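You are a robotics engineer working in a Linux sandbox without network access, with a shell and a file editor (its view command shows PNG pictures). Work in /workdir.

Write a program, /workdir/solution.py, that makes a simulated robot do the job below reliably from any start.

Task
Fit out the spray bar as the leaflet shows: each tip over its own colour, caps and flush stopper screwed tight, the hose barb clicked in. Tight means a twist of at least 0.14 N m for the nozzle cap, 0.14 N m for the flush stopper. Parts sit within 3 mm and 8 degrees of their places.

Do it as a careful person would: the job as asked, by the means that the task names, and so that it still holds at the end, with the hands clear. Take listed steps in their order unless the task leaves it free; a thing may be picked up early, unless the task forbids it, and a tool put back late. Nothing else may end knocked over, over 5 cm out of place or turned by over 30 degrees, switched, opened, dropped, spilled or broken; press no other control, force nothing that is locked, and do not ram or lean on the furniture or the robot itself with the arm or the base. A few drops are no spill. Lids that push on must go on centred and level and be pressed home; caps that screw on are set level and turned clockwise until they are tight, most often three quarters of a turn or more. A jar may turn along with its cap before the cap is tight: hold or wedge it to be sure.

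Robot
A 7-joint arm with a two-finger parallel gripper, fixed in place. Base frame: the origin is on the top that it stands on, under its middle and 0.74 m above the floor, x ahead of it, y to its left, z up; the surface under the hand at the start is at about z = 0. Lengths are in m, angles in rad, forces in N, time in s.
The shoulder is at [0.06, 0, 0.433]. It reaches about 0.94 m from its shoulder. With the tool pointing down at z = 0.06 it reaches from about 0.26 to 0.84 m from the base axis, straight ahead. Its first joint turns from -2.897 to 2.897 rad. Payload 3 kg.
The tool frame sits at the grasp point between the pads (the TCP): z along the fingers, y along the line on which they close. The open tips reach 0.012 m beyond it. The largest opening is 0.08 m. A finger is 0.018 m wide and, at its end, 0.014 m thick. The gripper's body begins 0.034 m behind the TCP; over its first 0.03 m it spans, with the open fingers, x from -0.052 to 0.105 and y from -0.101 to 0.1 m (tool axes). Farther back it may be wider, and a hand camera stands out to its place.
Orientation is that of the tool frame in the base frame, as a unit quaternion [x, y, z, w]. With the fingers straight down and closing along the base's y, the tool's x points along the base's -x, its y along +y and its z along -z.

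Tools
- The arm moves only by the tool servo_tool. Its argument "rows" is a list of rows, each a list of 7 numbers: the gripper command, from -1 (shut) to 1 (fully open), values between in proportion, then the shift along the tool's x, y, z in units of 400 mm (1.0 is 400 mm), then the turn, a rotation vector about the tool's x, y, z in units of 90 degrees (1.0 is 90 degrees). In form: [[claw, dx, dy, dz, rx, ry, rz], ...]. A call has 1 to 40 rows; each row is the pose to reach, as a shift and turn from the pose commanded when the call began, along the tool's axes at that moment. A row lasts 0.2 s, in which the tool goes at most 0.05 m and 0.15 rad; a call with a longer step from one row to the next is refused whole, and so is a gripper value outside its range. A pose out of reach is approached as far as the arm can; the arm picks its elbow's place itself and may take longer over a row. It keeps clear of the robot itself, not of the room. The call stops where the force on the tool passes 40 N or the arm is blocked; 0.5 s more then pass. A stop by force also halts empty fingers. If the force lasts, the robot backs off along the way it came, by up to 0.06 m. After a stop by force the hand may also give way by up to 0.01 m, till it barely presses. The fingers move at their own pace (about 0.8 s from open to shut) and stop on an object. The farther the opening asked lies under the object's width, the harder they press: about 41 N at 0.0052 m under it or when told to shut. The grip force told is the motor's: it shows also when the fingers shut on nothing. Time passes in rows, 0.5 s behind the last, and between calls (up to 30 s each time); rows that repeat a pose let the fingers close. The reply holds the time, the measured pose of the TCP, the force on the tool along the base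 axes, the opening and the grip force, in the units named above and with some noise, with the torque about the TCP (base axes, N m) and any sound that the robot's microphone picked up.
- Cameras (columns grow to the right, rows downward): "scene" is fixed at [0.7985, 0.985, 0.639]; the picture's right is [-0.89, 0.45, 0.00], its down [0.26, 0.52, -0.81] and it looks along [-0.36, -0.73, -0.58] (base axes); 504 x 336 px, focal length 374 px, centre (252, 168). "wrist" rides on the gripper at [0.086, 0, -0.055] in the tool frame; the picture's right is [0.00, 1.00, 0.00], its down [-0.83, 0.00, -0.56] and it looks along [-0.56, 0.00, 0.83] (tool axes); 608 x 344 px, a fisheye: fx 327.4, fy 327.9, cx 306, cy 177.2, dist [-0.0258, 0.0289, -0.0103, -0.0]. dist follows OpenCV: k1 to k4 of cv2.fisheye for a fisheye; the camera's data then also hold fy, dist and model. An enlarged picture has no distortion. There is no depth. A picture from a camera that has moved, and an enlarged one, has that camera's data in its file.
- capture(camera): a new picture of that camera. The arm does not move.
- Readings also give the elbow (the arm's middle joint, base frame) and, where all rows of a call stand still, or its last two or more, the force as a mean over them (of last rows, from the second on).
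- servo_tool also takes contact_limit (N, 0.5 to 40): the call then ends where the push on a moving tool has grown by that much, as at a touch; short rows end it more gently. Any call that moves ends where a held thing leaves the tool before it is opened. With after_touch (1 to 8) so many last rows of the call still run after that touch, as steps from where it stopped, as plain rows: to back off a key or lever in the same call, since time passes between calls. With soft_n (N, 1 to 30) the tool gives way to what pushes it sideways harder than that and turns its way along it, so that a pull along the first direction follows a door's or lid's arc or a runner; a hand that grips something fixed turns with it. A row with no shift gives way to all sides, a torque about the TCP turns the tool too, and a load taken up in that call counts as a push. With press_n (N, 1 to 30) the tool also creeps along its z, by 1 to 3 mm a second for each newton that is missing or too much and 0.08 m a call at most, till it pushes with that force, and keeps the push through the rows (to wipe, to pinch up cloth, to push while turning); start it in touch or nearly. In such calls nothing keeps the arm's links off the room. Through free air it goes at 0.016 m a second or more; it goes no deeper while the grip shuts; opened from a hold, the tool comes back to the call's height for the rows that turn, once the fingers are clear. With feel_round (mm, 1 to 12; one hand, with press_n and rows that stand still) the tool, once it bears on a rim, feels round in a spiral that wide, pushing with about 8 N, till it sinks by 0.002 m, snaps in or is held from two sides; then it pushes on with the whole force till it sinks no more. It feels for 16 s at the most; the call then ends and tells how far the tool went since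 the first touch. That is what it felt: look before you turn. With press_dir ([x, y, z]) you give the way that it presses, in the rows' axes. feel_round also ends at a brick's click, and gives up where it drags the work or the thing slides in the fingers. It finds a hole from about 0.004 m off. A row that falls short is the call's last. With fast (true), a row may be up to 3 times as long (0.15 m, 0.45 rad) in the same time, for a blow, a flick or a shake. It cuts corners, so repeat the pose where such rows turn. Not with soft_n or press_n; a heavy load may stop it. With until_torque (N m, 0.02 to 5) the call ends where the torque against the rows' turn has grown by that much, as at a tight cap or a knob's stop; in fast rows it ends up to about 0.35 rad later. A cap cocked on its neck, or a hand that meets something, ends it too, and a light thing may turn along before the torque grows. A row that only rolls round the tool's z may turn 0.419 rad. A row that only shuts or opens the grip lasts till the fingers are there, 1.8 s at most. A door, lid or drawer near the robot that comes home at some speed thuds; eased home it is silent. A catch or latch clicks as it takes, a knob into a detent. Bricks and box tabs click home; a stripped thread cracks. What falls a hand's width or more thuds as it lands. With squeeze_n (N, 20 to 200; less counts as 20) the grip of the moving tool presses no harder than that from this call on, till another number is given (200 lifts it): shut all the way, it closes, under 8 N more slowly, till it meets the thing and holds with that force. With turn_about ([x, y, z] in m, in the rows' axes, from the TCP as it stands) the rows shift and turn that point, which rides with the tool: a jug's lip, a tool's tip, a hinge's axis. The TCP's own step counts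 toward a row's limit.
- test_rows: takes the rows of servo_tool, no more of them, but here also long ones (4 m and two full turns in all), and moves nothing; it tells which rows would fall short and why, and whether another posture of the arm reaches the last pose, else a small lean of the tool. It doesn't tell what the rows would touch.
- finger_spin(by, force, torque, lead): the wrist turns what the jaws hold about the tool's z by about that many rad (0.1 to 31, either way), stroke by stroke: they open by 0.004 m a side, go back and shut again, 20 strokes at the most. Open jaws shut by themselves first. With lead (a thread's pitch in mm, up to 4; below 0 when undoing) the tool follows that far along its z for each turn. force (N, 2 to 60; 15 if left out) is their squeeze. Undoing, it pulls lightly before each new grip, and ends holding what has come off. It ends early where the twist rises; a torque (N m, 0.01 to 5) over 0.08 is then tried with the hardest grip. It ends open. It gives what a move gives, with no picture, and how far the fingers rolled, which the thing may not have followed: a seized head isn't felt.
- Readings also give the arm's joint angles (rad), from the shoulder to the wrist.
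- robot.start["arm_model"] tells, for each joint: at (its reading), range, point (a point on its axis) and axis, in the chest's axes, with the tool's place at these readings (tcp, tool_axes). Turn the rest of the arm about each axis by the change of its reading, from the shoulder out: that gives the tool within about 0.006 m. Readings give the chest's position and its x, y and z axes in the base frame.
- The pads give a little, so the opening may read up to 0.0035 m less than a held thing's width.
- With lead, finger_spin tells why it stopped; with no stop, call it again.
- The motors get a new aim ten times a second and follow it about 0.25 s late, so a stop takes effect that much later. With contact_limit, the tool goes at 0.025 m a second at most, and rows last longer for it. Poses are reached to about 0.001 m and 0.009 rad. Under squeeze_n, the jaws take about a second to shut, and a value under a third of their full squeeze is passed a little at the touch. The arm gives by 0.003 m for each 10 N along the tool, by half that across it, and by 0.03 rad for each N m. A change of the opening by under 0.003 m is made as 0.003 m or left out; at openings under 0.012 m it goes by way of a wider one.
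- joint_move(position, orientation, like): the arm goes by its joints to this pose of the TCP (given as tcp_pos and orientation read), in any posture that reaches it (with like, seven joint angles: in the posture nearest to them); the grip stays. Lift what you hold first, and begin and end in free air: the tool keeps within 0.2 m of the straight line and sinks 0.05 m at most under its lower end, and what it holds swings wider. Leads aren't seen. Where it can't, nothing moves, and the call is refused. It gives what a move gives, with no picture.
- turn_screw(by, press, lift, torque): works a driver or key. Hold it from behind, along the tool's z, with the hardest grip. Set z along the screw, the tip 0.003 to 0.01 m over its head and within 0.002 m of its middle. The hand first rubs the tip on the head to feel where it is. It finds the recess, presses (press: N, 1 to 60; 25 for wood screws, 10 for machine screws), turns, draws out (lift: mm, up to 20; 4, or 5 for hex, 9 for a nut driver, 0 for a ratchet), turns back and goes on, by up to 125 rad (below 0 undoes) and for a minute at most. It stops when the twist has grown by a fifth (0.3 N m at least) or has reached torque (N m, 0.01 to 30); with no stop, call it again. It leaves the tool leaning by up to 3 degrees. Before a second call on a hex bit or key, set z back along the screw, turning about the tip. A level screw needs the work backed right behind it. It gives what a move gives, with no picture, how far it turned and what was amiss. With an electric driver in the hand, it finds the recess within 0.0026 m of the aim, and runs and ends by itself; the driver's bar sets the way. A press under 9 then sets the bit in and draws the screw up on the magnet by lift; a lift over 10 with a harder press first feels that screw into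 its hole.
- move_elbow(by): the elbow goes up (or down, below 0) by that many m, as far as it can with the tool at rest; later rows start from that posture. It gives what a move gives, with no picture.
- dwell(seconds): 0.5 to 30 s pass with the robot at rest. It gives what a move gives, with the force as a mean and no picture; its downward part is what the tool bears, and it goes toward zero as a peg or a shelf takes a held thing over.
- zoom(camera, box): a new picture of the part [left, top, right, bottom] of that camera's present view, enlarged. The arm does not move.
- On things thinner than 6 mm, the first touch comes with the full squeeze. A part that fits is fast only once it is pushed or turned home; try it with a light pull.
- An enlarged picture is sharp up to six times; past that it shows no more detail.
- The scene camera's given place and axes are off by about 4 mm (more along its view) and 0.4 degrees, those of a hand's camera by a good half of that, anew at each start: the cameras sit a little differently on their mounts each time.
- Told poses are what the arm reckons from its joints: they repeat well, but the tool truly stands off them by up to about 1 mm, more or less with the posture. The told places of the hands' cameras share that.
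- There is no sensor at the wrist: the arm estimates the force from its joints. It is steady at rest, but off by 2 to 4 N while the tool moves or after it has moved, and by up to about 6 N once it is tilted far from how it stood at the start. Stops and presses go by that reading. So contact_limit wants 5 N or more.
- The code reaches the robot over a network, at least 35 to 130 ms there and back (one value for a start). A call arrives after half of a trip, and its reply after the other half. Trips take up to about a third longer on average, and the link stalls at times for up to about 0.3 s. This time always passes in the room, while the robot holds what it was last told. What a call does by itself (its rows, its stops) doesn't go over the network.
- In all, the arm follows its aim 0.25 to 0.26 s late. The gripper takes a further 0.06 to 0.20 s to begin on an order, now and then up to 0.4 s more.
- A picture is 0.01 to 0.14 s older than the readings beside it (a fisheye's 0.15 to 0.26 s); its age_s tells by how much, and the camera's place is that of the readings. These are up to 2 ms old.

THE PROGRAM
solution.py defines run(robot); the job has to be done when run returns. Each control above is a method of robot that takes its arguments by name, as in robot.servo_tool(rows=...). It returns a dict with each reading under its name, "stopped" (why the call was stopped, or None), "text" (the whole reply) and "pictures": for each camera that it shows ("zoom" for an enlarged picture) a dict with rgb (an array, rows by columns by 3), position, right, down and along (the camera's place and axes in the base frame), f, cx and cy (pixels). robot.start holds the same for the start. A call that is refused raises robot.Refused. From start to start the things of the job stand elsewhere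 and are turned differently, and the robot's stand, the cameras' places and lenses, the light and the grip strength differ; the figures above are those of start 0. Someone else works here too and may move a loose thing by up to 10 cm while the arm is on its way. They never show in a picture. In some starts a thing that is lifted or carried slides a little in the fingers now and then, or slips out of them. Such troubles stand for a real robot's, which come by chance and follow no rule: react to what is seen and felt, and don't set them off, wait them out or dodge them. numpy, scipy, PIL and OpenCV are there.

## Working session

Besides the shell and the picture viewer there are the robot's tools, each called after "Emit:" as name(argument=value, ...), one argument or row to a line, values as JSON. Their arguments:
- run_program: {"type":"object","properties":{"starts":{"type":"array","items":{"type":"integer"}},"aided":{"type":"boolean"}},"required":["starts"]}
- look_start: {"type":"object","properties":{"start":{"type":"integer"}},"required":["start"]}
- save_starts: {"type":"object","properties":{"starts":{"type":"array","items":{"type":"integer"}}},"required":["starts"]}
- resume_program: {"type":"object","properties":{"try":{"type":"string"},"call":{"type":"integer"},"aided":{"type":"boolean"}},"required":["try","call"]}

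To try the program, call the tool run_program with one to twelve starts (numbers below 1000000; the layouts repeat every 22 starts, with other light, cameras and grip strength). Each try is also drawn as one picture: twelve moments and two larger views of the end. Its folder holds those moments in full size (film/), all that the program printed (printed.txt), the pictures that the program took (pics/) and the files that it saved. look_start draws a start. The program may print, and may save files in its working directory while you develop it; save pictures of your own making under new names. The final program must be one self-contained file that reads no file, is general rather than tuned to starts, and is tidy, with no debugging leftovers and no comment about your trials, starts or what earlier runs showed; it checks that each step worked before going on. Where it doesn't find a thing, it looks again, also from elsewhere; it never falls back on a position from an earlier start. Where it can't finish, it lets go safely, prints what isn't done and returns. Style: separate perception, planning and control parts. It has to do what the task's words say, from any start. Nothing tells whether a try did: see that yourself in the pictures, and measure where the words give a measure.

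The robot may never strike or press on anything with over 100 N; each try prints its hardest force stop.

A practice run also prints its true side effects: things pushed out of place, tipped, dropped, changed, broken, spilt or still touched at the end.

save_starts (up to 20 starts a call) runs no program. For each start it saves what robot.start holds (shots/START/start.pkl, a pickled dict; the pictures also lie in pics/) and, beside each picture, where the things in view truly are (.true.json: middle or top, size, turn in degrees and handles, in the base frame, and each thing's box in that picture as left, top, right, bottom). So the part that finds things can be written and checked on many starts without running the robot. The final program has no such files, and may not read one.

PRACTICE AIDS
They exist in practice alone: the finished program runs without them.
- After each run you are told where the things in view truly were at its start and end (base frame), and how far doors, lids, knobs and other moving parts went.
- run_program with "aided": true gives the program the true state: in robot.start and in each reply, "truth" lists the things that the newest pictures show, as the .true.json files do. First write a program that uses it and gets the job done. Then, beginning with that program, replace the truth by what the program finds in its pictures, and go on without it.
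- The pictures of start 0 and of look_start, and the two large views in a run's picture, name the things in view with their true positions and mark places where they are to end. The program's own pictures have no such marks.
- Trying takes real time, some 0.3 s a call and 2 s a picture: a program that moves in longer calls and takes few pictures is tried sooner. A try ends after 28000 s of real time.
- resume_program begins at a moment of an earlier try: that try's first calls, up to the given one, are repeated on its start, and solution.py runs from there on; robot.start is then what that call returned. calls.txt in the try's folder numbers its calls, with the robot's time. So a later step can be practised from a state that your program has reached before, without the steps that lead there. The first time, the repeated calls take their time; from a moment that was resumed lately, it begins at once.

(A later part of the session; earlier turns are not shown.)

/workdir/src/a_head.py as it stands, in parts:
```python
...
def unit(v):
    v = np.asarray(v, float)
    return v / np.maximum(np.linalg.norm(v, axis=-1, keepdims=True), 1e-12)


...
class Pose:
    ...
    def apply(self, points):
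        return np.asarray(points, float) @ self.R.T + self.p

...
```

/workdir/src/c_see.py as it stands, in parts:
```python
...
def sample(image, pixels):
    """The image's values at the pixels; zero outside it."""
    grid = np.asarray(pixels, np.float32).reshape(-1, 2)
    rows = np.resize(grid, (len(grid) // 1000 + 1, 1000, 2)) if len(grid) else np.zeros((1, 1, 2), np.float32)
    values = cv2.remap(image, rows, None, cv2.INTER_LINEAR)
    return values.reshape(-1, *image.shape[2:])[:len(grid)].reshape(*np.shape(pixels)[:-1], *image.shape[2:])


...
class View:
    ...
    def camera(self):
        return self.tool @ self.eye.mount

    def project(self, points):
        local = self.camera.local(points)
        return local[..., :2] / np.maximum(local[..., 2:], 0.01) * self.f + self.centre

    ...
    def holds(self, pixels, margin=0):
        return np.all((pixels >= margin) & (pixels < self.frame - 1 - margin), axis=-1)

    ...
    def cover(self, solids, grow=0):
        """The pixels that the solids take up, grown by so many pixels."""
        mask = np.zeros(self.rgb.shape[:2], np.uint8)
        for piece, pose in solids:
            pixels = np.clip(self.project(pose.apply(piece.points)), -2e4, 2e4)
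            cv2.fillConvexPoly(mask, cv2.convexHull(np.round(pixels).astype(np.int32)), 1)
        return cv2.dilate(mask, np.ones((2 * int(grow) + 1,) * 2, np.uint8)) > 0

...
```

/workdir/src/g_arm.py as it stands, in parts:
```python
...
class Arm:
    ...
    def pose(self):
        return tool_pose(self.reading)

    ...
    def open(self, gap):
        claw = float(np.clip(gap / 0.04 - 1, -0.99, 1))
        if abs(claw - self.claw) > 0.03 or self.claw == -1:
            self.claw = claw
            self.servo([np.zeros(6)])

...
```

View /tmp/m.png

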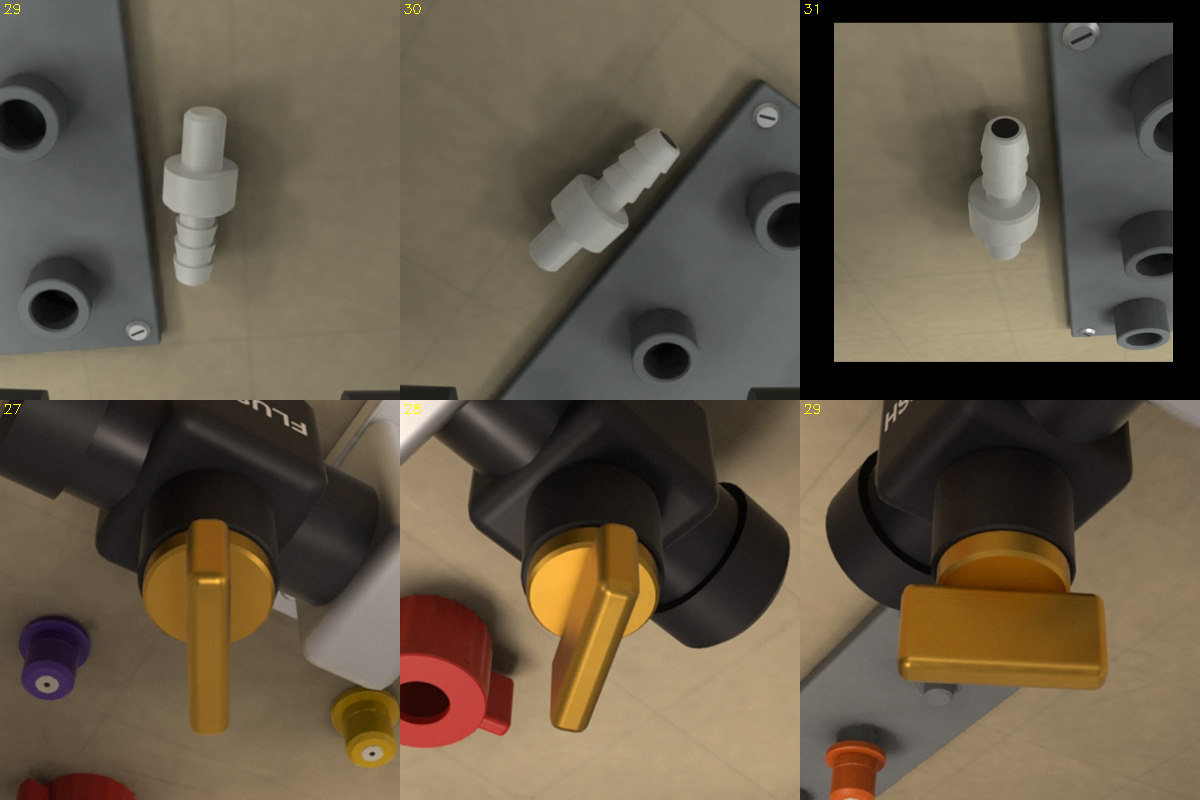

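```bash
cd /workdir && export PYTHONPATH=$PYTHONPATH:.; cat > /tmp/a.py <<'E'
exec(open('tools/dev.py').read())
out=[]
for run in ('022_start71','022_start70'):
    G,eye,site,V=load(run); views=[V(n) for n in (2,3,4)]
    x,y=np.meshgrid(np.arange(-0.52,0.56,0.0008),np.arange(0.2,-0.2,-0.0008)); P=site.bar.pose.apply(np.stack([x,y,0*x+0.005],-1))
    best=np.full(x.shape,-1.0); im=np.zeros(x.shape+(3,),np.uint8)
    for v in views:
        px=v.project(P); ok=v.holds(px)&(sample((~v.cover(v.fingers,3)).astype(np.float32),px)>0.9); s=np.where(ok,unit(v.camera.p-P)[...,2],-2)
        im[s>best]=sample(bgr(v),px)[s>best]; best=np.maximum(best,s)
    out.append(np.clip(im*1.3,0,255).astype(np.uint8)); print(views[0].rgb.shape,views[0].f)
sheet(out,1)
E
python3 /tmp/a.py
```

```text
(608, 608, 3) 459.7
(608, 608, 3) 459.6
```

View /tmp/m.png

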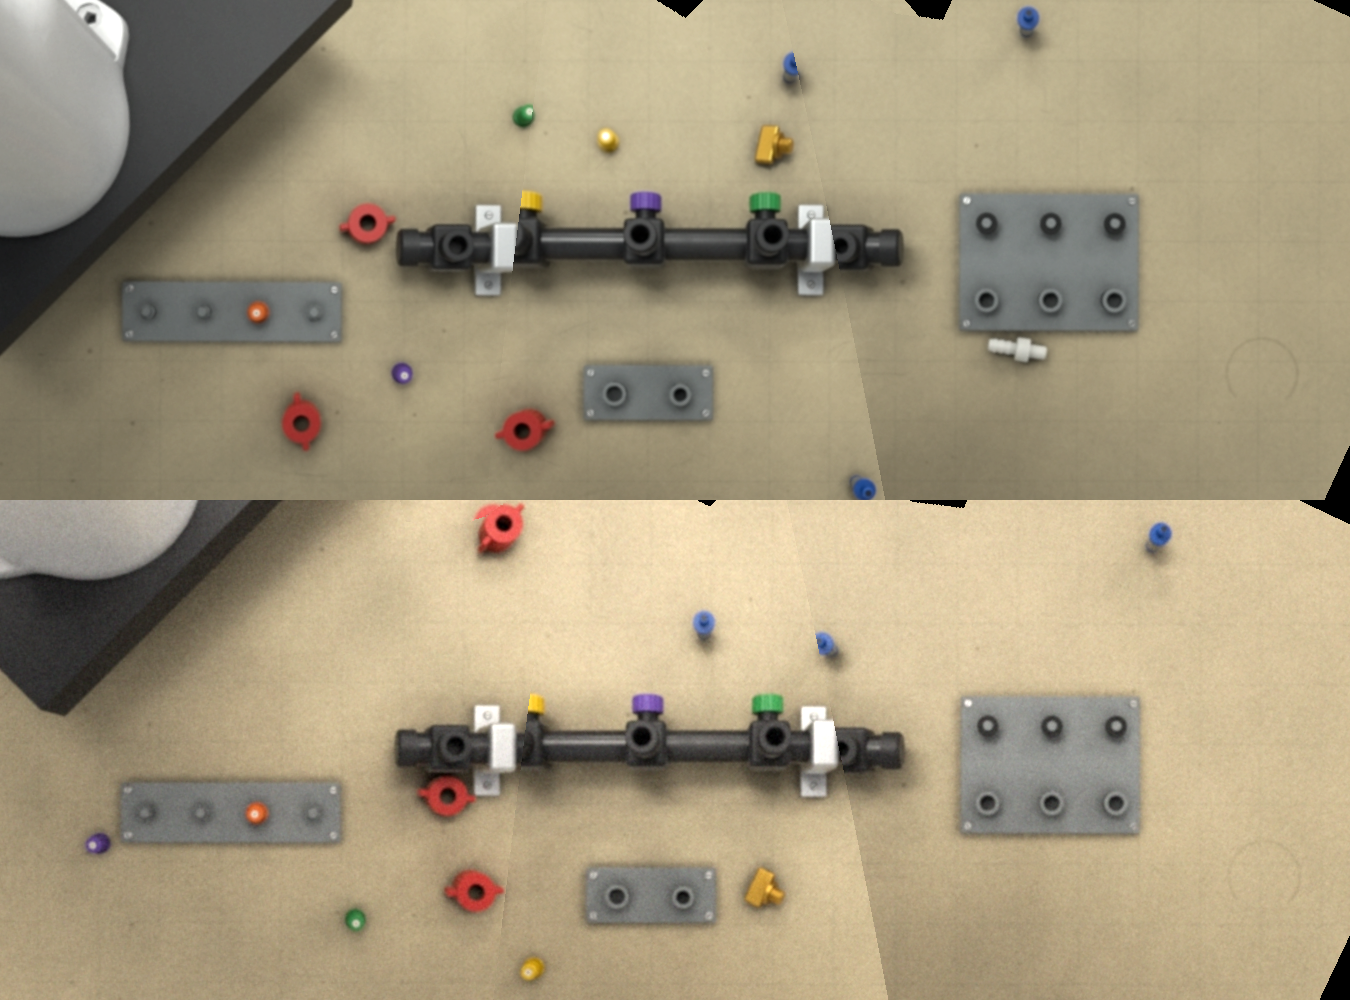

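```bash
cd /workdir; ls; wc -l src/*.py; cat tools/build.sh; cat src/a_head.py src/b_shapes.py
```

```text
exp
pics
runs
shots
solution.py
src
start0
tools
  106 src/a_head.py
  201 src/b_shapes.py
  265 src/c_see.py
  306 src/d_find.py
   86 src/e_kin.py
  365 src/f_plan.py
  242 src/g_arm.py
  246 src/h_job.py
   65 src/kin.py
 1882 total
#!/bin/sh
# build.sh [dev [extra.py]] : writes solution.py
cd /workdir
if [ "$1" = dev ]; then cat src/[a-z]_*.py tools/wrap.py $2 > solution.py; else cat src/[a-z]_*.py > solution.py; fi
python3 -c "exec(compile(open('solution.py').read().replace(\"open('trace.txt','w')\",'None'),'solution.py','exec'))"
"""Fit out the spray bar: strainers, seals, tips, caps, hose barb, flush stopper.

The file has four parts: shapes (what the parts and the hand look like), perception
(finding things in pictures), planning (postures, grasps and free paths) and control
(moving the arm and doing the steps of the leaflet).
"""
import contextlib
import itertools
import time
from dataclasses import dataclass
from functools import cached_property

import cv2
import numpy as np
from scipy import ndimage
from scipy.optimize import least_squares
from scipy.sparse.csgraph import dijkstra
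from scipy.spatial import ConvexHull, cKDTree
from scipy.spatial.transform import Rotation

MM = 0.001
UP = np.array([0.0, 0.0, 1.0])


def unit(v):
    v = np.asarray(v, float)
    return v / np.maximum(np.linalg.norm(v, axis=-1, keepdims=True), 1e-12)


def turn(rotvec):
    return Rotation.from_rotvec(rotvec).as_matrix()


def rotvec_of(matrix):
    return Rotation.from_matrix(matrix).as_rotvec()


def wrap(angle):
    return (angle + np.pi) % (2 * np.pi) - np.pi


def heading(v):
    return float(np.arctan2(v[1], v[0]))


def flat(angle):
    return np.array([np.cos(angle), np.sin(angle), 0.0])


def angle_between(a, b):
    return float(np.arccos(np.clip(unit(a) @ unit(b), -1, 1)))


@dataclass(frozen=True, eq=False)
class Pose:
    """A rigid frame: place p and axes R (as columns)."""
    p: np.ndarray
    R: np.ndarray

    def __matmul__(self, other):
        return Pose(self.p + self.R @ other.p, self.R @ other.R)

    def inverse(self):
        return Pose(-self.R.T @ self.p, self.R.T)

    def apply(self, points):
        return np.asarray(points, float) @ self.R.T + self.p

    def local(self, points):
        return (np.asarray(points, float) - self.p) @ self.R

    def shifted(self, shift):
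        return Pose(self.p + np.asarray(shift, float), self.R)

    def turned(self, rotvec, about=None):
        about = self.p if about is None else about
        spin = turn(rotvec)
        return Pose(about + spin @ (self.p - about), spin @ self.R)

    def towards(self, other, share):
        spin = turn(share * rotvec_of(other.R @ self.R.T))
        return Pose(self.p + share * (other.p - self.p), spin @ self.R)

    def gap_to(self, other):
        return (float(np.linalg.norm(other.p - self.p)),
                float(np.linalg.norm(rotvec_of(other.R @ self.R.T))))

    @property
    def axis(self):
        return self.R[:, 2]


def line(start, goal, pace):
    """Poses that lead straight to the goal in steps of at most pace."""
    distance, angle = start.gap_to(goal)
    count = int(max(distance / pace, angle / 0.12)) + 1
    return [start.towards(goal, k / count) for k in range(1, count + 1)]


def tool_axes(yaw, pitch=0.0):
    """Fingers down. yaw leads from the camera to the fingers; pitch > 0 lowers the camera."""
    return turn(yaw * UP) @ turn([0.0, -pitch, 0.0]) @ np.diag([-1.0, 1.0, -1.0])


def tool_pose(reading):
    return Pose(np.array(reading["tcp_pos"]), Rotation.from_quat(reading["orientation"]).as_matrix())


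# ---------------------------------------------------------------------------- shapes

class Piece:
    """A convex lump of one colour; corners are given in mm."""

    def __init__(self, corners, paint):
        hull = ConvexHull(np.asarray(corners, float) * MM)
        self.points = hull.points[hull.vertices]
        self.planes = np.unique(np.round(hull.equations, 6), axis=0)
        self.paint = paint

    def entry(self, origin, rays):
        """How far along each ray the piece begins; infinite where the ray misses it."""
        slope = rays @ self.planes[:, :3].T
        far = -(self.planes[:, :3] @ origin + self.planes[:, 3]) / np.where(slope == 0, 1e-12, slope)
        enter = np.where(slope < 0, far, 0).max(1)
        leave = np.where(slope >= 0, far, np.inf).min(1)
        return np.where(enter < leave, enter, np.inf)


def ring(radius, height, count=40):
    angle = np.arange(count) * 2 * np.pi / count
    return np.stack([radius * np.cos(angle), radius * np.sin(angle), np.full(count, height)], 1)


def lathe(paint, *profile):
    return Piece(np.vstack([ring(radius, height) for radius, height in profile]), paint)


def corners(x, y, z):
    return np.array([[a, b, c] for a in x for b in y for c in z], float)


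def slab(paint, x, y, z, rounding):
    inner = corners(*[(low + rounding, high - rounding) for low, high in (x, y, z)])
    ball = rounding * unit([p for p in corners(*[(-1, 0, 1)] * 3) if p.any()])
    return Piece((inner[:, None] + ball).reshape(-1, 3), paint)


@dataclass(frozen=True)
class Hold:
    """Where the pads may take a part to fit it (mm, along its axis from its lower end)."""
    span: tuple              # the stretch that the pads touch
    width: float
    lowest: float            # the fingers stay above this place
    across: tuple = None     # the line on which the pads close and its leeway (degrees); None: any


@dataclass(frozen=True, eq=False)
class Kind:
    """A sort of part. Its frame lies in its lower end, with z along its axis."""
    name: str
    paint: str
    pieces: tuple
    rests: tuple             # tilt and spin (degrees) in which it lies still
    holds: tuple
    heights: tuple           # of its lower end over the table (mm): where the port begins to guide it, set on, home
    winged: bool = False

    @cached_property
    def points(self):
        return np.vstack([piece.points for piece in self.pieces])

    @cached_property
    def centre(self):
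        return UP * self.points[:, 2].max() / 2

    @cached_property
    def size(self):
        return float(np.linalg.norm(self.points - self.centre, axis=1).max())

    def resting(self, place, R):
        """The pose with these axes whose middle is over the place and whose lowest point is level with it."""
        middle = R @ self.centre
        return Pose(np.asarray(place) - [middle[0], middle[1], (self.points @ R[2]).min()], R)


def tip_kind(paint):
    return Kind(f"{paint} tip", paint,
                (lathe(paint, (8.5, 0), (8.5, 2.2)), lathe(paint, (6.2, 2.2), (6.2, 13.8), (5.1, 15)),
                 lathe(None, (3.2, 14.9), (3.2, 15.1))),
                ((0, 0), (101, 0), (180, 0)), (Hold((7, 13.8), 12.4, lowest=5.5),), (85, 82.1, 82.1))


STRAINER = Kind("strainer", "blue",
                (lathe("blue", (3.9, 0), (5.6, 1.7), (5.6, 3.2)), lathe(None, (5.75, 3.2), (5.75, 22.2)),
                 lathe("blue", (8.45, 22.2), (8.45, 25.1)), lathe("blue", (4, 25.1), (4, 32), (3.2, 33)),
                 lathe(None, (2.8, 32.9), (2.8, 33.1))),
                ((0, 0), (82, 0)), (Hold((26, 32), 8, lowest=25.8), Hold((22.2, 25.1), 17, lowest=20)), (70, 54, 54))
SEAL = Kind("seal", "black", (lathe("black", (8.5, 0), (8.5, 2.9)),), ((0, 0),), (Hold((0, 2.9), 17, lowest=-3),), (85.8, 79.1, 79.1))
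TIPS = {paint: tip_kind(paint) for paint in ("yellow", "purple", "green", "orange")}
CAP = Kind("cap", "red",
           (lathe("red", (14.9, 0), (14.9, 19.2), (14.1, 20)), slab("red", (-21.8, 21.8), (-2.5, 2.5), (3, 19), 1.2)),
           ((0, 0), (180, 0), (90, 37), (90, 0), (90, -37)),
           (Hold((7, 19), 30, lowest=6, across=(90, 40)), Hold((7, 18), 43.6, lowest=6, across=(0, 16))), (74.5, 72, 68), winged=True)
BARB = Kind("hose barb", "white",
            (lathe("white", (4, 0), (5, 1), (5, 14)), lathe("white", (8.5, 13.8), (9, 14.3), (9, 23.2), (8.1, 24)),
             lathe("white", (4.3, 24), (4.3, 29)),
             *(lathe("white", (5.4, z), (4.25, z + 17 / 3)) for z in 29 + 17 / 3 * np.arange(3))),
            ((90, 0), (0, 0)), (Hold((14.5, 23), 18, lowest=9), Hold((29, 41), 10.5, lowest=25)), (58.5, 49, 48))
STOPPER = Kind("flush stopper", "brass",
               (lathe("brass", (5, 0), (5.85, 0.9), (5.85, 9)), lathe("brass", (10, 9), (10, 13)),
                slab("brass", (-15, 15), (-3, 3), (13, 28), 2)),
               ((114, 0), (0, 0)), (Hold((15, 26), 30, lowest=8, across=(0, 0)),), (61, 59, 55), winged=True)
KINDS = (STRAINER, SEAL, *TIPS.values(), CAP, BARB, STOPPER)

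# How the upright hand takes a part to drive it home (mm): the TCP's height over its lower end, and the opening.
UPRIGHT_HOLDS = {CAP: (18, 56), STOPPER: (27, 44), BARB: (38, 26)}
PITCH = 2 * MM


@dataclass(eq=False)
class Thing:
    kind: Kind
    pose: Pose
    match: float = 1.0       # how well the pictures bore it out, from 0 to 1

    @property
    def middle(self):
        return self.pose.apply(self.kind.centre)

    @property
    def floor(self):
        return float(self.pose.apply(self.kind.points)[:, 2].min())

    @property
    def standing(self):
        return self.pose.axis[2] > 0.9

    @property
    def perched(self):
        """Whether it sits on a peg or a port, with free air round its lower end."""
        return self.floor > 0.009

    @property
    def solids(self):
        return [(piece, self.pose) for piece in self.kind.pieces]


@dataclass(frozen=True)
class Port:
    """An opening on top of the bar (mm): its place along the bar, its rim's height, its bore."""
    name: str
    along: float
    top: float
    bore: float


NOZZLES = (Port("first nozzle", -90, 76.2, 6), Port("middle nozzle", 0, 76.2, 6), Port("third nozzle", 90, 76.2, 6))
FLUSH, INLET = Port("FLUSH", -168, 62.5, 6.1), Port("IN", 168, 62.5, 5)
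PORTS = (FLUSH, *NOZZLES, INLET)
CHAMFER = 1.0
KNOB = np.array([0, 31.5, 32.5]) * MM


def rod(axis, middle, radius, ends):
    """A round lump that lies along one of the frame's axes."""
    points = np.vstack([ring(radius * 1.02, end, 12) @ turn(np.pi / 12 * UP) for end in ends])
    return Piece(np.roll(points, axis + 1, axis=1) + middle, None)


def block(x, y, z):
    return Piece(corners(x, y, z), None)


# The bar's frame lies on the table under the middle nozzle, x towards IN, y towards the knobs.
BAR = ([rod(0, (0, 0, 32.5), 11, (-195, 195))]
       + [rod(0, (0, 0, 32.5), 12.5, ends) for ends in ((-203, -190), (190, 203))]
       + [block((p.along - 14, p.along + 14), (-16, 16), (16.5, 52)) for p in NOZZLES]
       + [block((p.along - 13, p.along + 13), (-15.5, 15.5), (17.5, 49)) for p in (FLUSH, INLET)]
       + [rod(2, (p.along, 0, 0), 11.5, (48, p.top)) for p in PORTS]
       + [rod(1, (p.along, 0, 32.5), radius, ends) for p in NOZZLES for radius, ends in ((7.5, (15, 26)), (12.5, (25, 38)))]
       + [block((x - 9, x + 9), (-17.5, 17.5), (0, 49)) for x in (-130, 130)]
       + [block((x - 9, x + 9), (-36, 36), (0, 6)) for x in (-130, 130)])

# The leaflet's frame lies under the middle of its lower edge, y towards the reader.
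LEAFLET_WIDTH, LEAFLET_SLOPE = 0.42, np.array([0, -0.187, 0.265])
LEAFLET = Piece(np.vstack([corners((-212, 212), (2, -195), (0,)), corners((-212, 212), (-185, -195), (267,))]), None)

# What stands behind the leaflet is not looked at, so the arm stays out of there. In the bar's frame.
BEYOND = (block((-900, 900), (-900, -360), (0, 200)), block((-900, 900), (-900, -560), (0, 1200)))

# One finger in the tool's axes, from its pad's face outwards.
FINGER = Piece(np.vstack([corners((-9.2, 9.2), (0, 14), (10, -5)), corners((-6.5, 6.5), (0, 13.5), (12.5,)),
                          corners((-10.5, 10.5), (3, 26.5), (-24, -40))]), None)
HAND = (block((-20, 20), (-102, 101), (-60, -34)), block((-31, 31), (-102, 101), (-108, -60)),
        block((-52, -29), (-17, 17), (-81, -45)),
        Piece([(x, y, z) for x, z in ((96, -47), (109, -67), (72, -63), (85, -83), (30, -86), (30, -98)) for y in (-13, 13)], None))


def fingers(tool, gap):
    return [(FINGER, tool @ Pose(R @ [0, gap / 2, 0], R)) for R in (np.eye(3), np.diag([-1.0, -1.0, 1.0]))]


# The robot's stand in the base frame, and the berth that the hand has to give its body.
STAND = [(piece, Pose(np.zeros(3), np.eye(3))) for piece in (
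    block((-200, 157), (-137, 227), (64, 107)), rod(2, (0, 0, 0), 125, (0, 240)),
    rod(2, (60, 0, 0), 70, (240, 500)), rod(2, (-150, 170, 0), 40, (100, 1200)))]
BERTH = (rod(2, (60, 0, 0), 98, (100, 500)), Pose(np.zeros(3), np.eye(3)))
```

```bash
cd /workdir; cat src/c_see.py
```

```text
# ---------------------------------------------------------------------------- perception

# Colours are judged against the table's: hue (degrees, from red over yellow) and its leeway.
HUES = {"red": (15, 27), "orange": (55, 13), "brass": (80, 13), "yellow": (80, 13),
        "green": (180, 35), "blue": (243, 24), "purple": (292, 22)}


def soft(x):
    return np.clip(0.5 + 0.5 * x, 0, 1)


def tones(rgb):
    """Redness, yellowness and lightness of each pixel, as logarithms."""
    r, g, b = cv2.split(np.log(cv2.GaussianBlur(rgb.astype(np.float32), (0, 0), 0.8) + 12))
    return cv2.merge([r - g, (r + g) / 2 - b, (r + g + b) / 3])


def sample(image, pixels):
    """The image's values at the pixels; zero outside it."""
    grid = np.asarray(pixels, np.float32).reshape(-1, 2)
    rows = np.resize(grid, (len(grid) // 1000 + 1, 1000, 2)) if len(grid) else np.zeros((1, 1, 2), np.float32)
    values = cv2.remap(image, rows, None, cv2.INTER_LINEAR)
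    return values.reshape(-1, *image.shape[2:])[:len(grid)].reshape(*np.shape(pixels)[:-1], *image.shape[2:])


class Eye:
    """The hand's camera: where it sits on the tool, and how it sees the table's colour."""

    def __init__(self, start):
        picture = start["pictures"]["wrist"]
        axes = Rotation.from_matrix(np.array([picture[k] for k in ("right", "down", "along")]).T).as_matrix()
        self.told = tool_pose(start).inverse() @ Pose(np.array(picture["position"]), axes)
        self.mount = self.told
        self.f, self.centre = picture["f"], np.array([picture["cx"], picture["cy"]])
        self.frame = np.array(picture["rgb"].shape[1::-1])
        self.table = np.array([0.07, 0.22, 4.9], np.float32)

    def learn_table(self, views):
        """Of the colours that fill much of the pictures, the table's is the yellowest."""
        values = np.vstack([tones(view.rgb)[::4, ::4].reshape(-1, 3) for view in views])
        values = values[values[:, 2] > 3.9]
        tries = values[::len(values) // 400 + 1]
        alike = np.linalg.norm(values[None, :, :2] - tries[:, None, :2], axis=2) < 0.035
        shares = alike.mean(axis=1)
        chosen = alike[np.argmax(np.where(shares >= min(0.06, shares.max()), tries[:, 1], -np.inf))]
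        for _ in range(4):
            self.table = np.median(values[chosen], axis=0)
            chosen = np.linalg.norm(values[:, :2] - self.table[:2], axis=1) < 0.045

    def box(self, tool, target, half):
        """The part of the picture that shows the target and what lies within half of it."""
        way = (tool @ self.mount).local(target)
        middle = self.centre + self.f * angle_between(way, UP) * unit(way[:2])
        size = np.clip(self.f * np.arctan(half / np.linalg.norm(way)), 40, self.frame[1] / 2)
        middle = np.clip(middle, size, self.frame - size)
        return [float(v) for v in (*(middle - size), *(middle + size))]


class View:
    """An enlarged picture from the hand, with the tool's pose and opening when it was taken."""

    def __init__(self, picture, tool, gap, eye):
        self.rgb, self.f = np.asarray(picture["rgb"]), picture["f"]
        self.centre = np.array([picture["cx"], picture["cy"]])
        self.frame = np.array(self.rgb.shape[1::-1])
        self.tool, self.gap, self.eye = tool, gap, eye
        self._evidence = {}

    @property
    def camera(self):
        return self.tool @ self.eye.mount

    def project(self, points):
        local = self.camera.local(points)
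        return local[..., :2] / np.maximum(local[..., 2:], 0.01) * self.f + self.centre

    def rays(self, pixels):
        way = (np.asarray(pixels, float) - self.centre) / self.f
        return unit(np.concatenate([way, np.ones_like(way[..., :1])], -1) @ self.camera.R.T)

    def on_level(self, pixels, height):
        rays, origin = self.rays(pixels), self.camera.p
        return origin + rays * (height - origin[2]) / np.minimum(rays[..., 2:], -0.05)

    def scale(self, point):
        """Pixels for each metre at that point."""
        return self.f / max(self.camera.local(point)[2], 0.02)

    def holds(self, pixels, margin=0):
        return np.all((pixels >= margin) & (pixels < self.frame - 1 - margin), axis=-1)

    @property
    def fingers(self):
        return fingers(self.tool, self.gap)

    def cover(self, solids, grow=0):
        """The pixels that the solids take up, grown by so many pixels."""
        mask = np.zeros(self.rgb.shape[:2], np.uint8)
        for piece, pose in solids:
            pixels = np.clip(self.project(pose.apply(piece.points)), -2e4, 2e4)
            cv2.fillConvexPoly(mask, cv2.convexHull(np.round(pixels).astype(np.int32)), 1)
        return cv2.dilate(mask, np.ones((2 * int(grow) + 1,) * 2, np.uint8)) > 0

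    @cached_property
    def tone(self):
        return tones(self.rgb) - self.eye.table

    @cached_property
    def backdrop(self):
        """The lightness of what lies round each pixel, within some 4 cm."""
        width = int(np.clip(9 * self.frame[0] / (0.07 * self.scale(self.on_level(self.frame / 2, 0))), 12, 150))
        small = cv2.resize(self.tone[..., 2], (width, width), interpolation=cv2.INTER_AREA)
        return cv2.resize(ndimage.percentile_filter(small, 60, size=9, mode="reflect"), tuple(self.frame))

    def evidence(self, paint):
        """How much each pixel looks like that paint, from 0 to 1."""
        if paint not in self._evidence:
            self._evidence[paint] = self._judge(paint).astype(np.float32)
        return self._evidence[paint]

    def _judge(self, paint):
        red, yellow, light = cv2.split(self.tone)
        if paint in HUES:
            hue, leeway = np.radians(HUES[paint])
            off = np.abs(wrap(np.arctan2(yellow + 0.1, red + 0.04) - hue))
            return soft((np.hypot(red + 0.04, yellow + 0.1) - 0.38) / 0.1) * soft((leeway - off) / 0.08)
        if paint == "table":
            return soft((0.075 - np.hypot(red, yellow - 0.05 * np.minimum(light, 0))) / 0.03) * soft((light + 1.1) / 0.1)
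        if paint == "paper":
            return soft((0.05 - np.hypot(red + 0.04, yellow + 0.14)) / 0.02) * soft((light + 0.4) / 0.1)
        grey = soft((0.12 - np.hypot(red + 0.07, (yellow + 0.18) / 2)) / 0.03)
        if paint == "white":
            lift = light - self.backdrop
            return grey * soft((-0.085 - yellow) / 0.03) * soft((yellow + 0.205) / 0.04 + lift / 0.2)
        if paint == "black":
            return grey * soft((self.backdrop - light - 0.45) / 0.15)
        return grey * soft((-0.65 - light) / 0.15)


def outline(view, thing, others):
    """Points on the part of a thing's outline that shows, with their pixels and outward normals."""
    step, origin = 0.7 * MM * view.scale(thing.middle), view.camera.p
    found = []
    for piece in (p for p in thing.kind.pieces if p.paint):
        points = thing.pose.apply(piece.points)
        pixels = view.project(points)
        order = cv2.convexHull(pixels.astype(np.float32), returnPoints=False)[:, 0]
        order = np.append(order, order[0])
        sides = np.diff(pixels[order], axis=0)
        run = np.append(0, np.cumsum(np.linalg.norm(sides, axis=1)))
        at = np.arange(step / 2, run[-1], max(step, 1.5))
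        along = unit(sides[np.searchsorted(run, at) - 1])
        points = np.stack([np.interp(at, run, c) for c in points[order].T], 1)
        found.append((points, np.stack([along[:, 1], -along[:, 0]], 1), np.full(len(at), id(piece))))
    points, normals, owner = (np.concatenate(column) for column in zip(*found))
    pixels, depth = view.project(points), np.linalg.norm(points - origin, axis=1)
    outside, inside = view.rays(pixels + 0.4 * step * normals), view.rays(pixels - 0.4 * step * normals)
    shown = view.holds(pixels, 6)
    for piece, pose in thing.solids + list(others):
        entry = piece.entry(pose.local(origin), outside @ pose.R)
        limit = np.inf if piece.paint == thing.kind.paint else depth
        shown &= (entry >= limit) | (owner == id(piece))
    for piece, pose in view.fingers:
        for rays in (outside, inside):
            shown &= np.isinf(piece.entry(pose.local(origin), rays @ pose.R))
    return points[shown], pixels[shown], normals[shown]


def find_edges(view, paint, pixels, normals, reach):
    """How far outward of each pixel the paint ends, within reach, and how clear that edge is."""
    width = 3
    steps = np.arange(-int(reach) - 2 * width, int(reach) + 2 * width + 1)
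    lines = pixels[:, None] + steps[:, None] * normals[:, None]
    tone = sample(view.tone, lines)
    profile = -tone[..., 2] / 0.6 if paint in ("black", "bore") else sample(view.evidence(paint), lines)
    drop = ndimage.correlate1d(profile, np.r_[np.ones(width), 0, -np.ones(width)] / width, axis=1)
    drop = np.where(view.holds(lines, width + 1), drop, 0)[:, 2 * width:-2 * width]
    near = np.exp(-0.5 * (steps[2 * width:-2 * width] / max(reach, 1)) ** 2)
    rows, best = np.arange(len(pixels)), np.argmax(drop * near, axis=1)
    colour = sample(view.rgb.astype(np.float32), lines)
    change = np.linalg.norm(ndimage.gaussian_filter1d(colour, 0.8, axis=1, order=1), axis=2)
    window = best[:, None] + 2 * width + np.arange(-width, width + 1)
    peak = window[rows, np.argmax(change[rows[:, None], window] * np.hanning(2 * width + 7)[3:-3], axis=1)]
    a, b, c = (change[rows, peak + k] for k in (-1, 0, 1))
    shift = np.clip(0.5 * (a - c) / np.minimum(a - 2 * b + c, -1e-6), -0.5, 0.5)
    return steps[peak] + shift, soft((drop[rows, best] - 0.3) / 0.15)


def edge_terms(view, thing, others, span):
    """For each outline point: how it follows the thing's motion, how far off its edge is, and how clear."""
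    points, pixels, normals = outline(view, thing, others)
    if len(points) < 12:
        return np.zeros((1, 7)), np.zeros(1), np.zeros(1), np.ones(1)
    scale = view.scale(thing.middle)
    offsets, clear = find_edges(view, thing.kind.paint, pixels, normals, max(span * scale, 2))
    local = view.camera.local(points)
    slope = np.column_stack([normals, -np.sum(normals * local[:, :2], 1) / local[:, 2]]) @ view.camera.R.T
    J = np.column_stack([slope, np.cross(points - thing.middle, slope), np.ones(len(points))])
    return J, offsets * local[:, 2] / view.f, clear, np.full(len(points), 1 / scale)


def fit(views, thing, spread, axes=np.eye(3), others=(), reach=3 * MM):
    """Moves a thing till its outline lies on the pictures' edges.

    spread tells how far its middle (m) and its turn (rad) may be off, along and about the axes.
    """
    kind, pose, match = thing.kind, thing.pose, 0.0
    stiffness = np.diag(np.append(1 / np.square(spread), (0.06 * MM) ** -2))
    stiffness[:3, :3], stiffness[3:6, 3:6] = (axes @ s @ axes.T for s in (stiffness[:3, :3], stiffness[3:6, 3:6]))
    for span in np.geomspace(reach, 0.4 * MM, 7):
        now = Thing(kind, pose)
        terms = [edge_terms(view, now, others, span) for view in views]
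        J, offsets, clear, pixel = (np.concatenate(column) for column in zip(*terms))
        drift = np.concatenate([now.middle - thing.middle, rotvec_of(pose.R @ thing.pose.R.T), [0]])
        move, tolerance = np.zeros(7), np.maximum(max(span / 3, 0.25 * MM), 0.8 * pixel)
        for _ in range(5):
            weight = clear / (1 + ((offsets - J @ move) / tolerance) ** 2) ** 2 / tolerance ** 2
            move = np.linalg.solve(J.T @ (J * weight[:, None]) + stiffness, J.T @ (weight * offsets) - stiffness @ drift)
        pose = pose.turned(move[3:6], now.middle).shifted(move[:3])
        match = float(np.mean(clear * (np.abs(offsets - J @ move) < np.maximum(0.4 * MM, 1.2 * pixel))))
    return Thing(kind, pose, match)


def search(view, kind, poses, reach, hidden=None):
    """The one of the poses that, slid level by up to reach, covers the kind's paint best."""
    middle = poses[0].apply(kind.centre)
    zoom = min(1.0, 1.6 / MM / view.scale(middle))
    half, slide = (int(np.ceil(zoom * view.scale(middle) * 1.2 * d)) for d in (kind.size + 3 * MM, reach))
    corner = zoom * view.project(middle) - half
    warp = np.column_stack([zoom * np.eye(2), slide - corner])
    evidence = view.evidence(kind.paint)
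    if kind is SEAL:
        evidence = np.maximum(evidence, small_holes(evidence > 0.5, (6 * MM * view.scale(middle)) ** 2 * np.pi))
    seen = ~view.cover(view.fingers) if hidden is None else ~(hidden | view.cover(view.fingers))
    vote = cv2.warpAffine(cv2.GaussianBlur((2 * evidence - 1) * seen, (0, 0), 0.4 / zoom), warp, (2 * (half + slide) + 1,) * 2)
    best = (-np.inf,)
    for pose in poses:
        mask = np.zeros((2 * half + 1,) * 2, np.uint8)
        for piece in sorted(kind.pieces, key=lambda p: -np.linalg.norm(pose.apply(p.points.mean(0)) - view.camera.p)):
            pixels = zoom * view.project(pose.apply(piece.points)) - corner
            cv2.fillConvexPoly(mask, cv2.convexHull(np.round(16 * pixels).astype(np.int32)), int(bool(piece.paint)), shift=4)
        _, score, _, at = cv2.minMaxLoc(cv2.matchTemplate(vote, mask.astype(np.float32), cv2.TM_CCORR))
        best = max(best, (score, pose, mask, at), key=lambda b: b[0])
    _, pose, mask, (u, v) = best
    patch = vote[v:v + 2 * half + 1, u:u + 2 * half + 1]
    near = cv2.dilate(mask, np.ones((2 * int(3 * MM * zoom * view.scale(middle)) + 1,) * 2, np.uint8)) > 0
    both, inside = np.sum((patch > 0) & (mask > 0)), mask > 0
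    either = both + np.sum((patch < 0) & inside) + np.sum((patch > 0) & near & ~inside) + 0.3 * np.sum((patch == 0) & inside)
    old = pose.apply(kind.centre)
    new = view.on_level(view.project(old) + (np.array([u, v]) - slide) / zoom, old[2])
    return Thing(kind, pose.shifted(new - old), both / max(either, 1))


def small_holes(mask, area):
    _, labels, stats, _ = cv2.connectedComponentsWithStats((~mask).astype(np.uint8), connectivity=4)
    return ((stats[:, cv2.CC_STAT_AREA] < area)[labels] & ~mask).astype(np.float32)


def resting_poses(kind, rest, place):
    tilt, spin = np.radians(rest)
    sweep = 360 if abs(np.sin(tilt)) > 0.1 else 180 if kind.winged else 1
    return [kind.resting(place, turn(yaw * UP) @ turn([tilt, 0, 0]) @ turn(spin * UP))
            for yaw in np.radians(np.arange(0, sweep, 12))]
```

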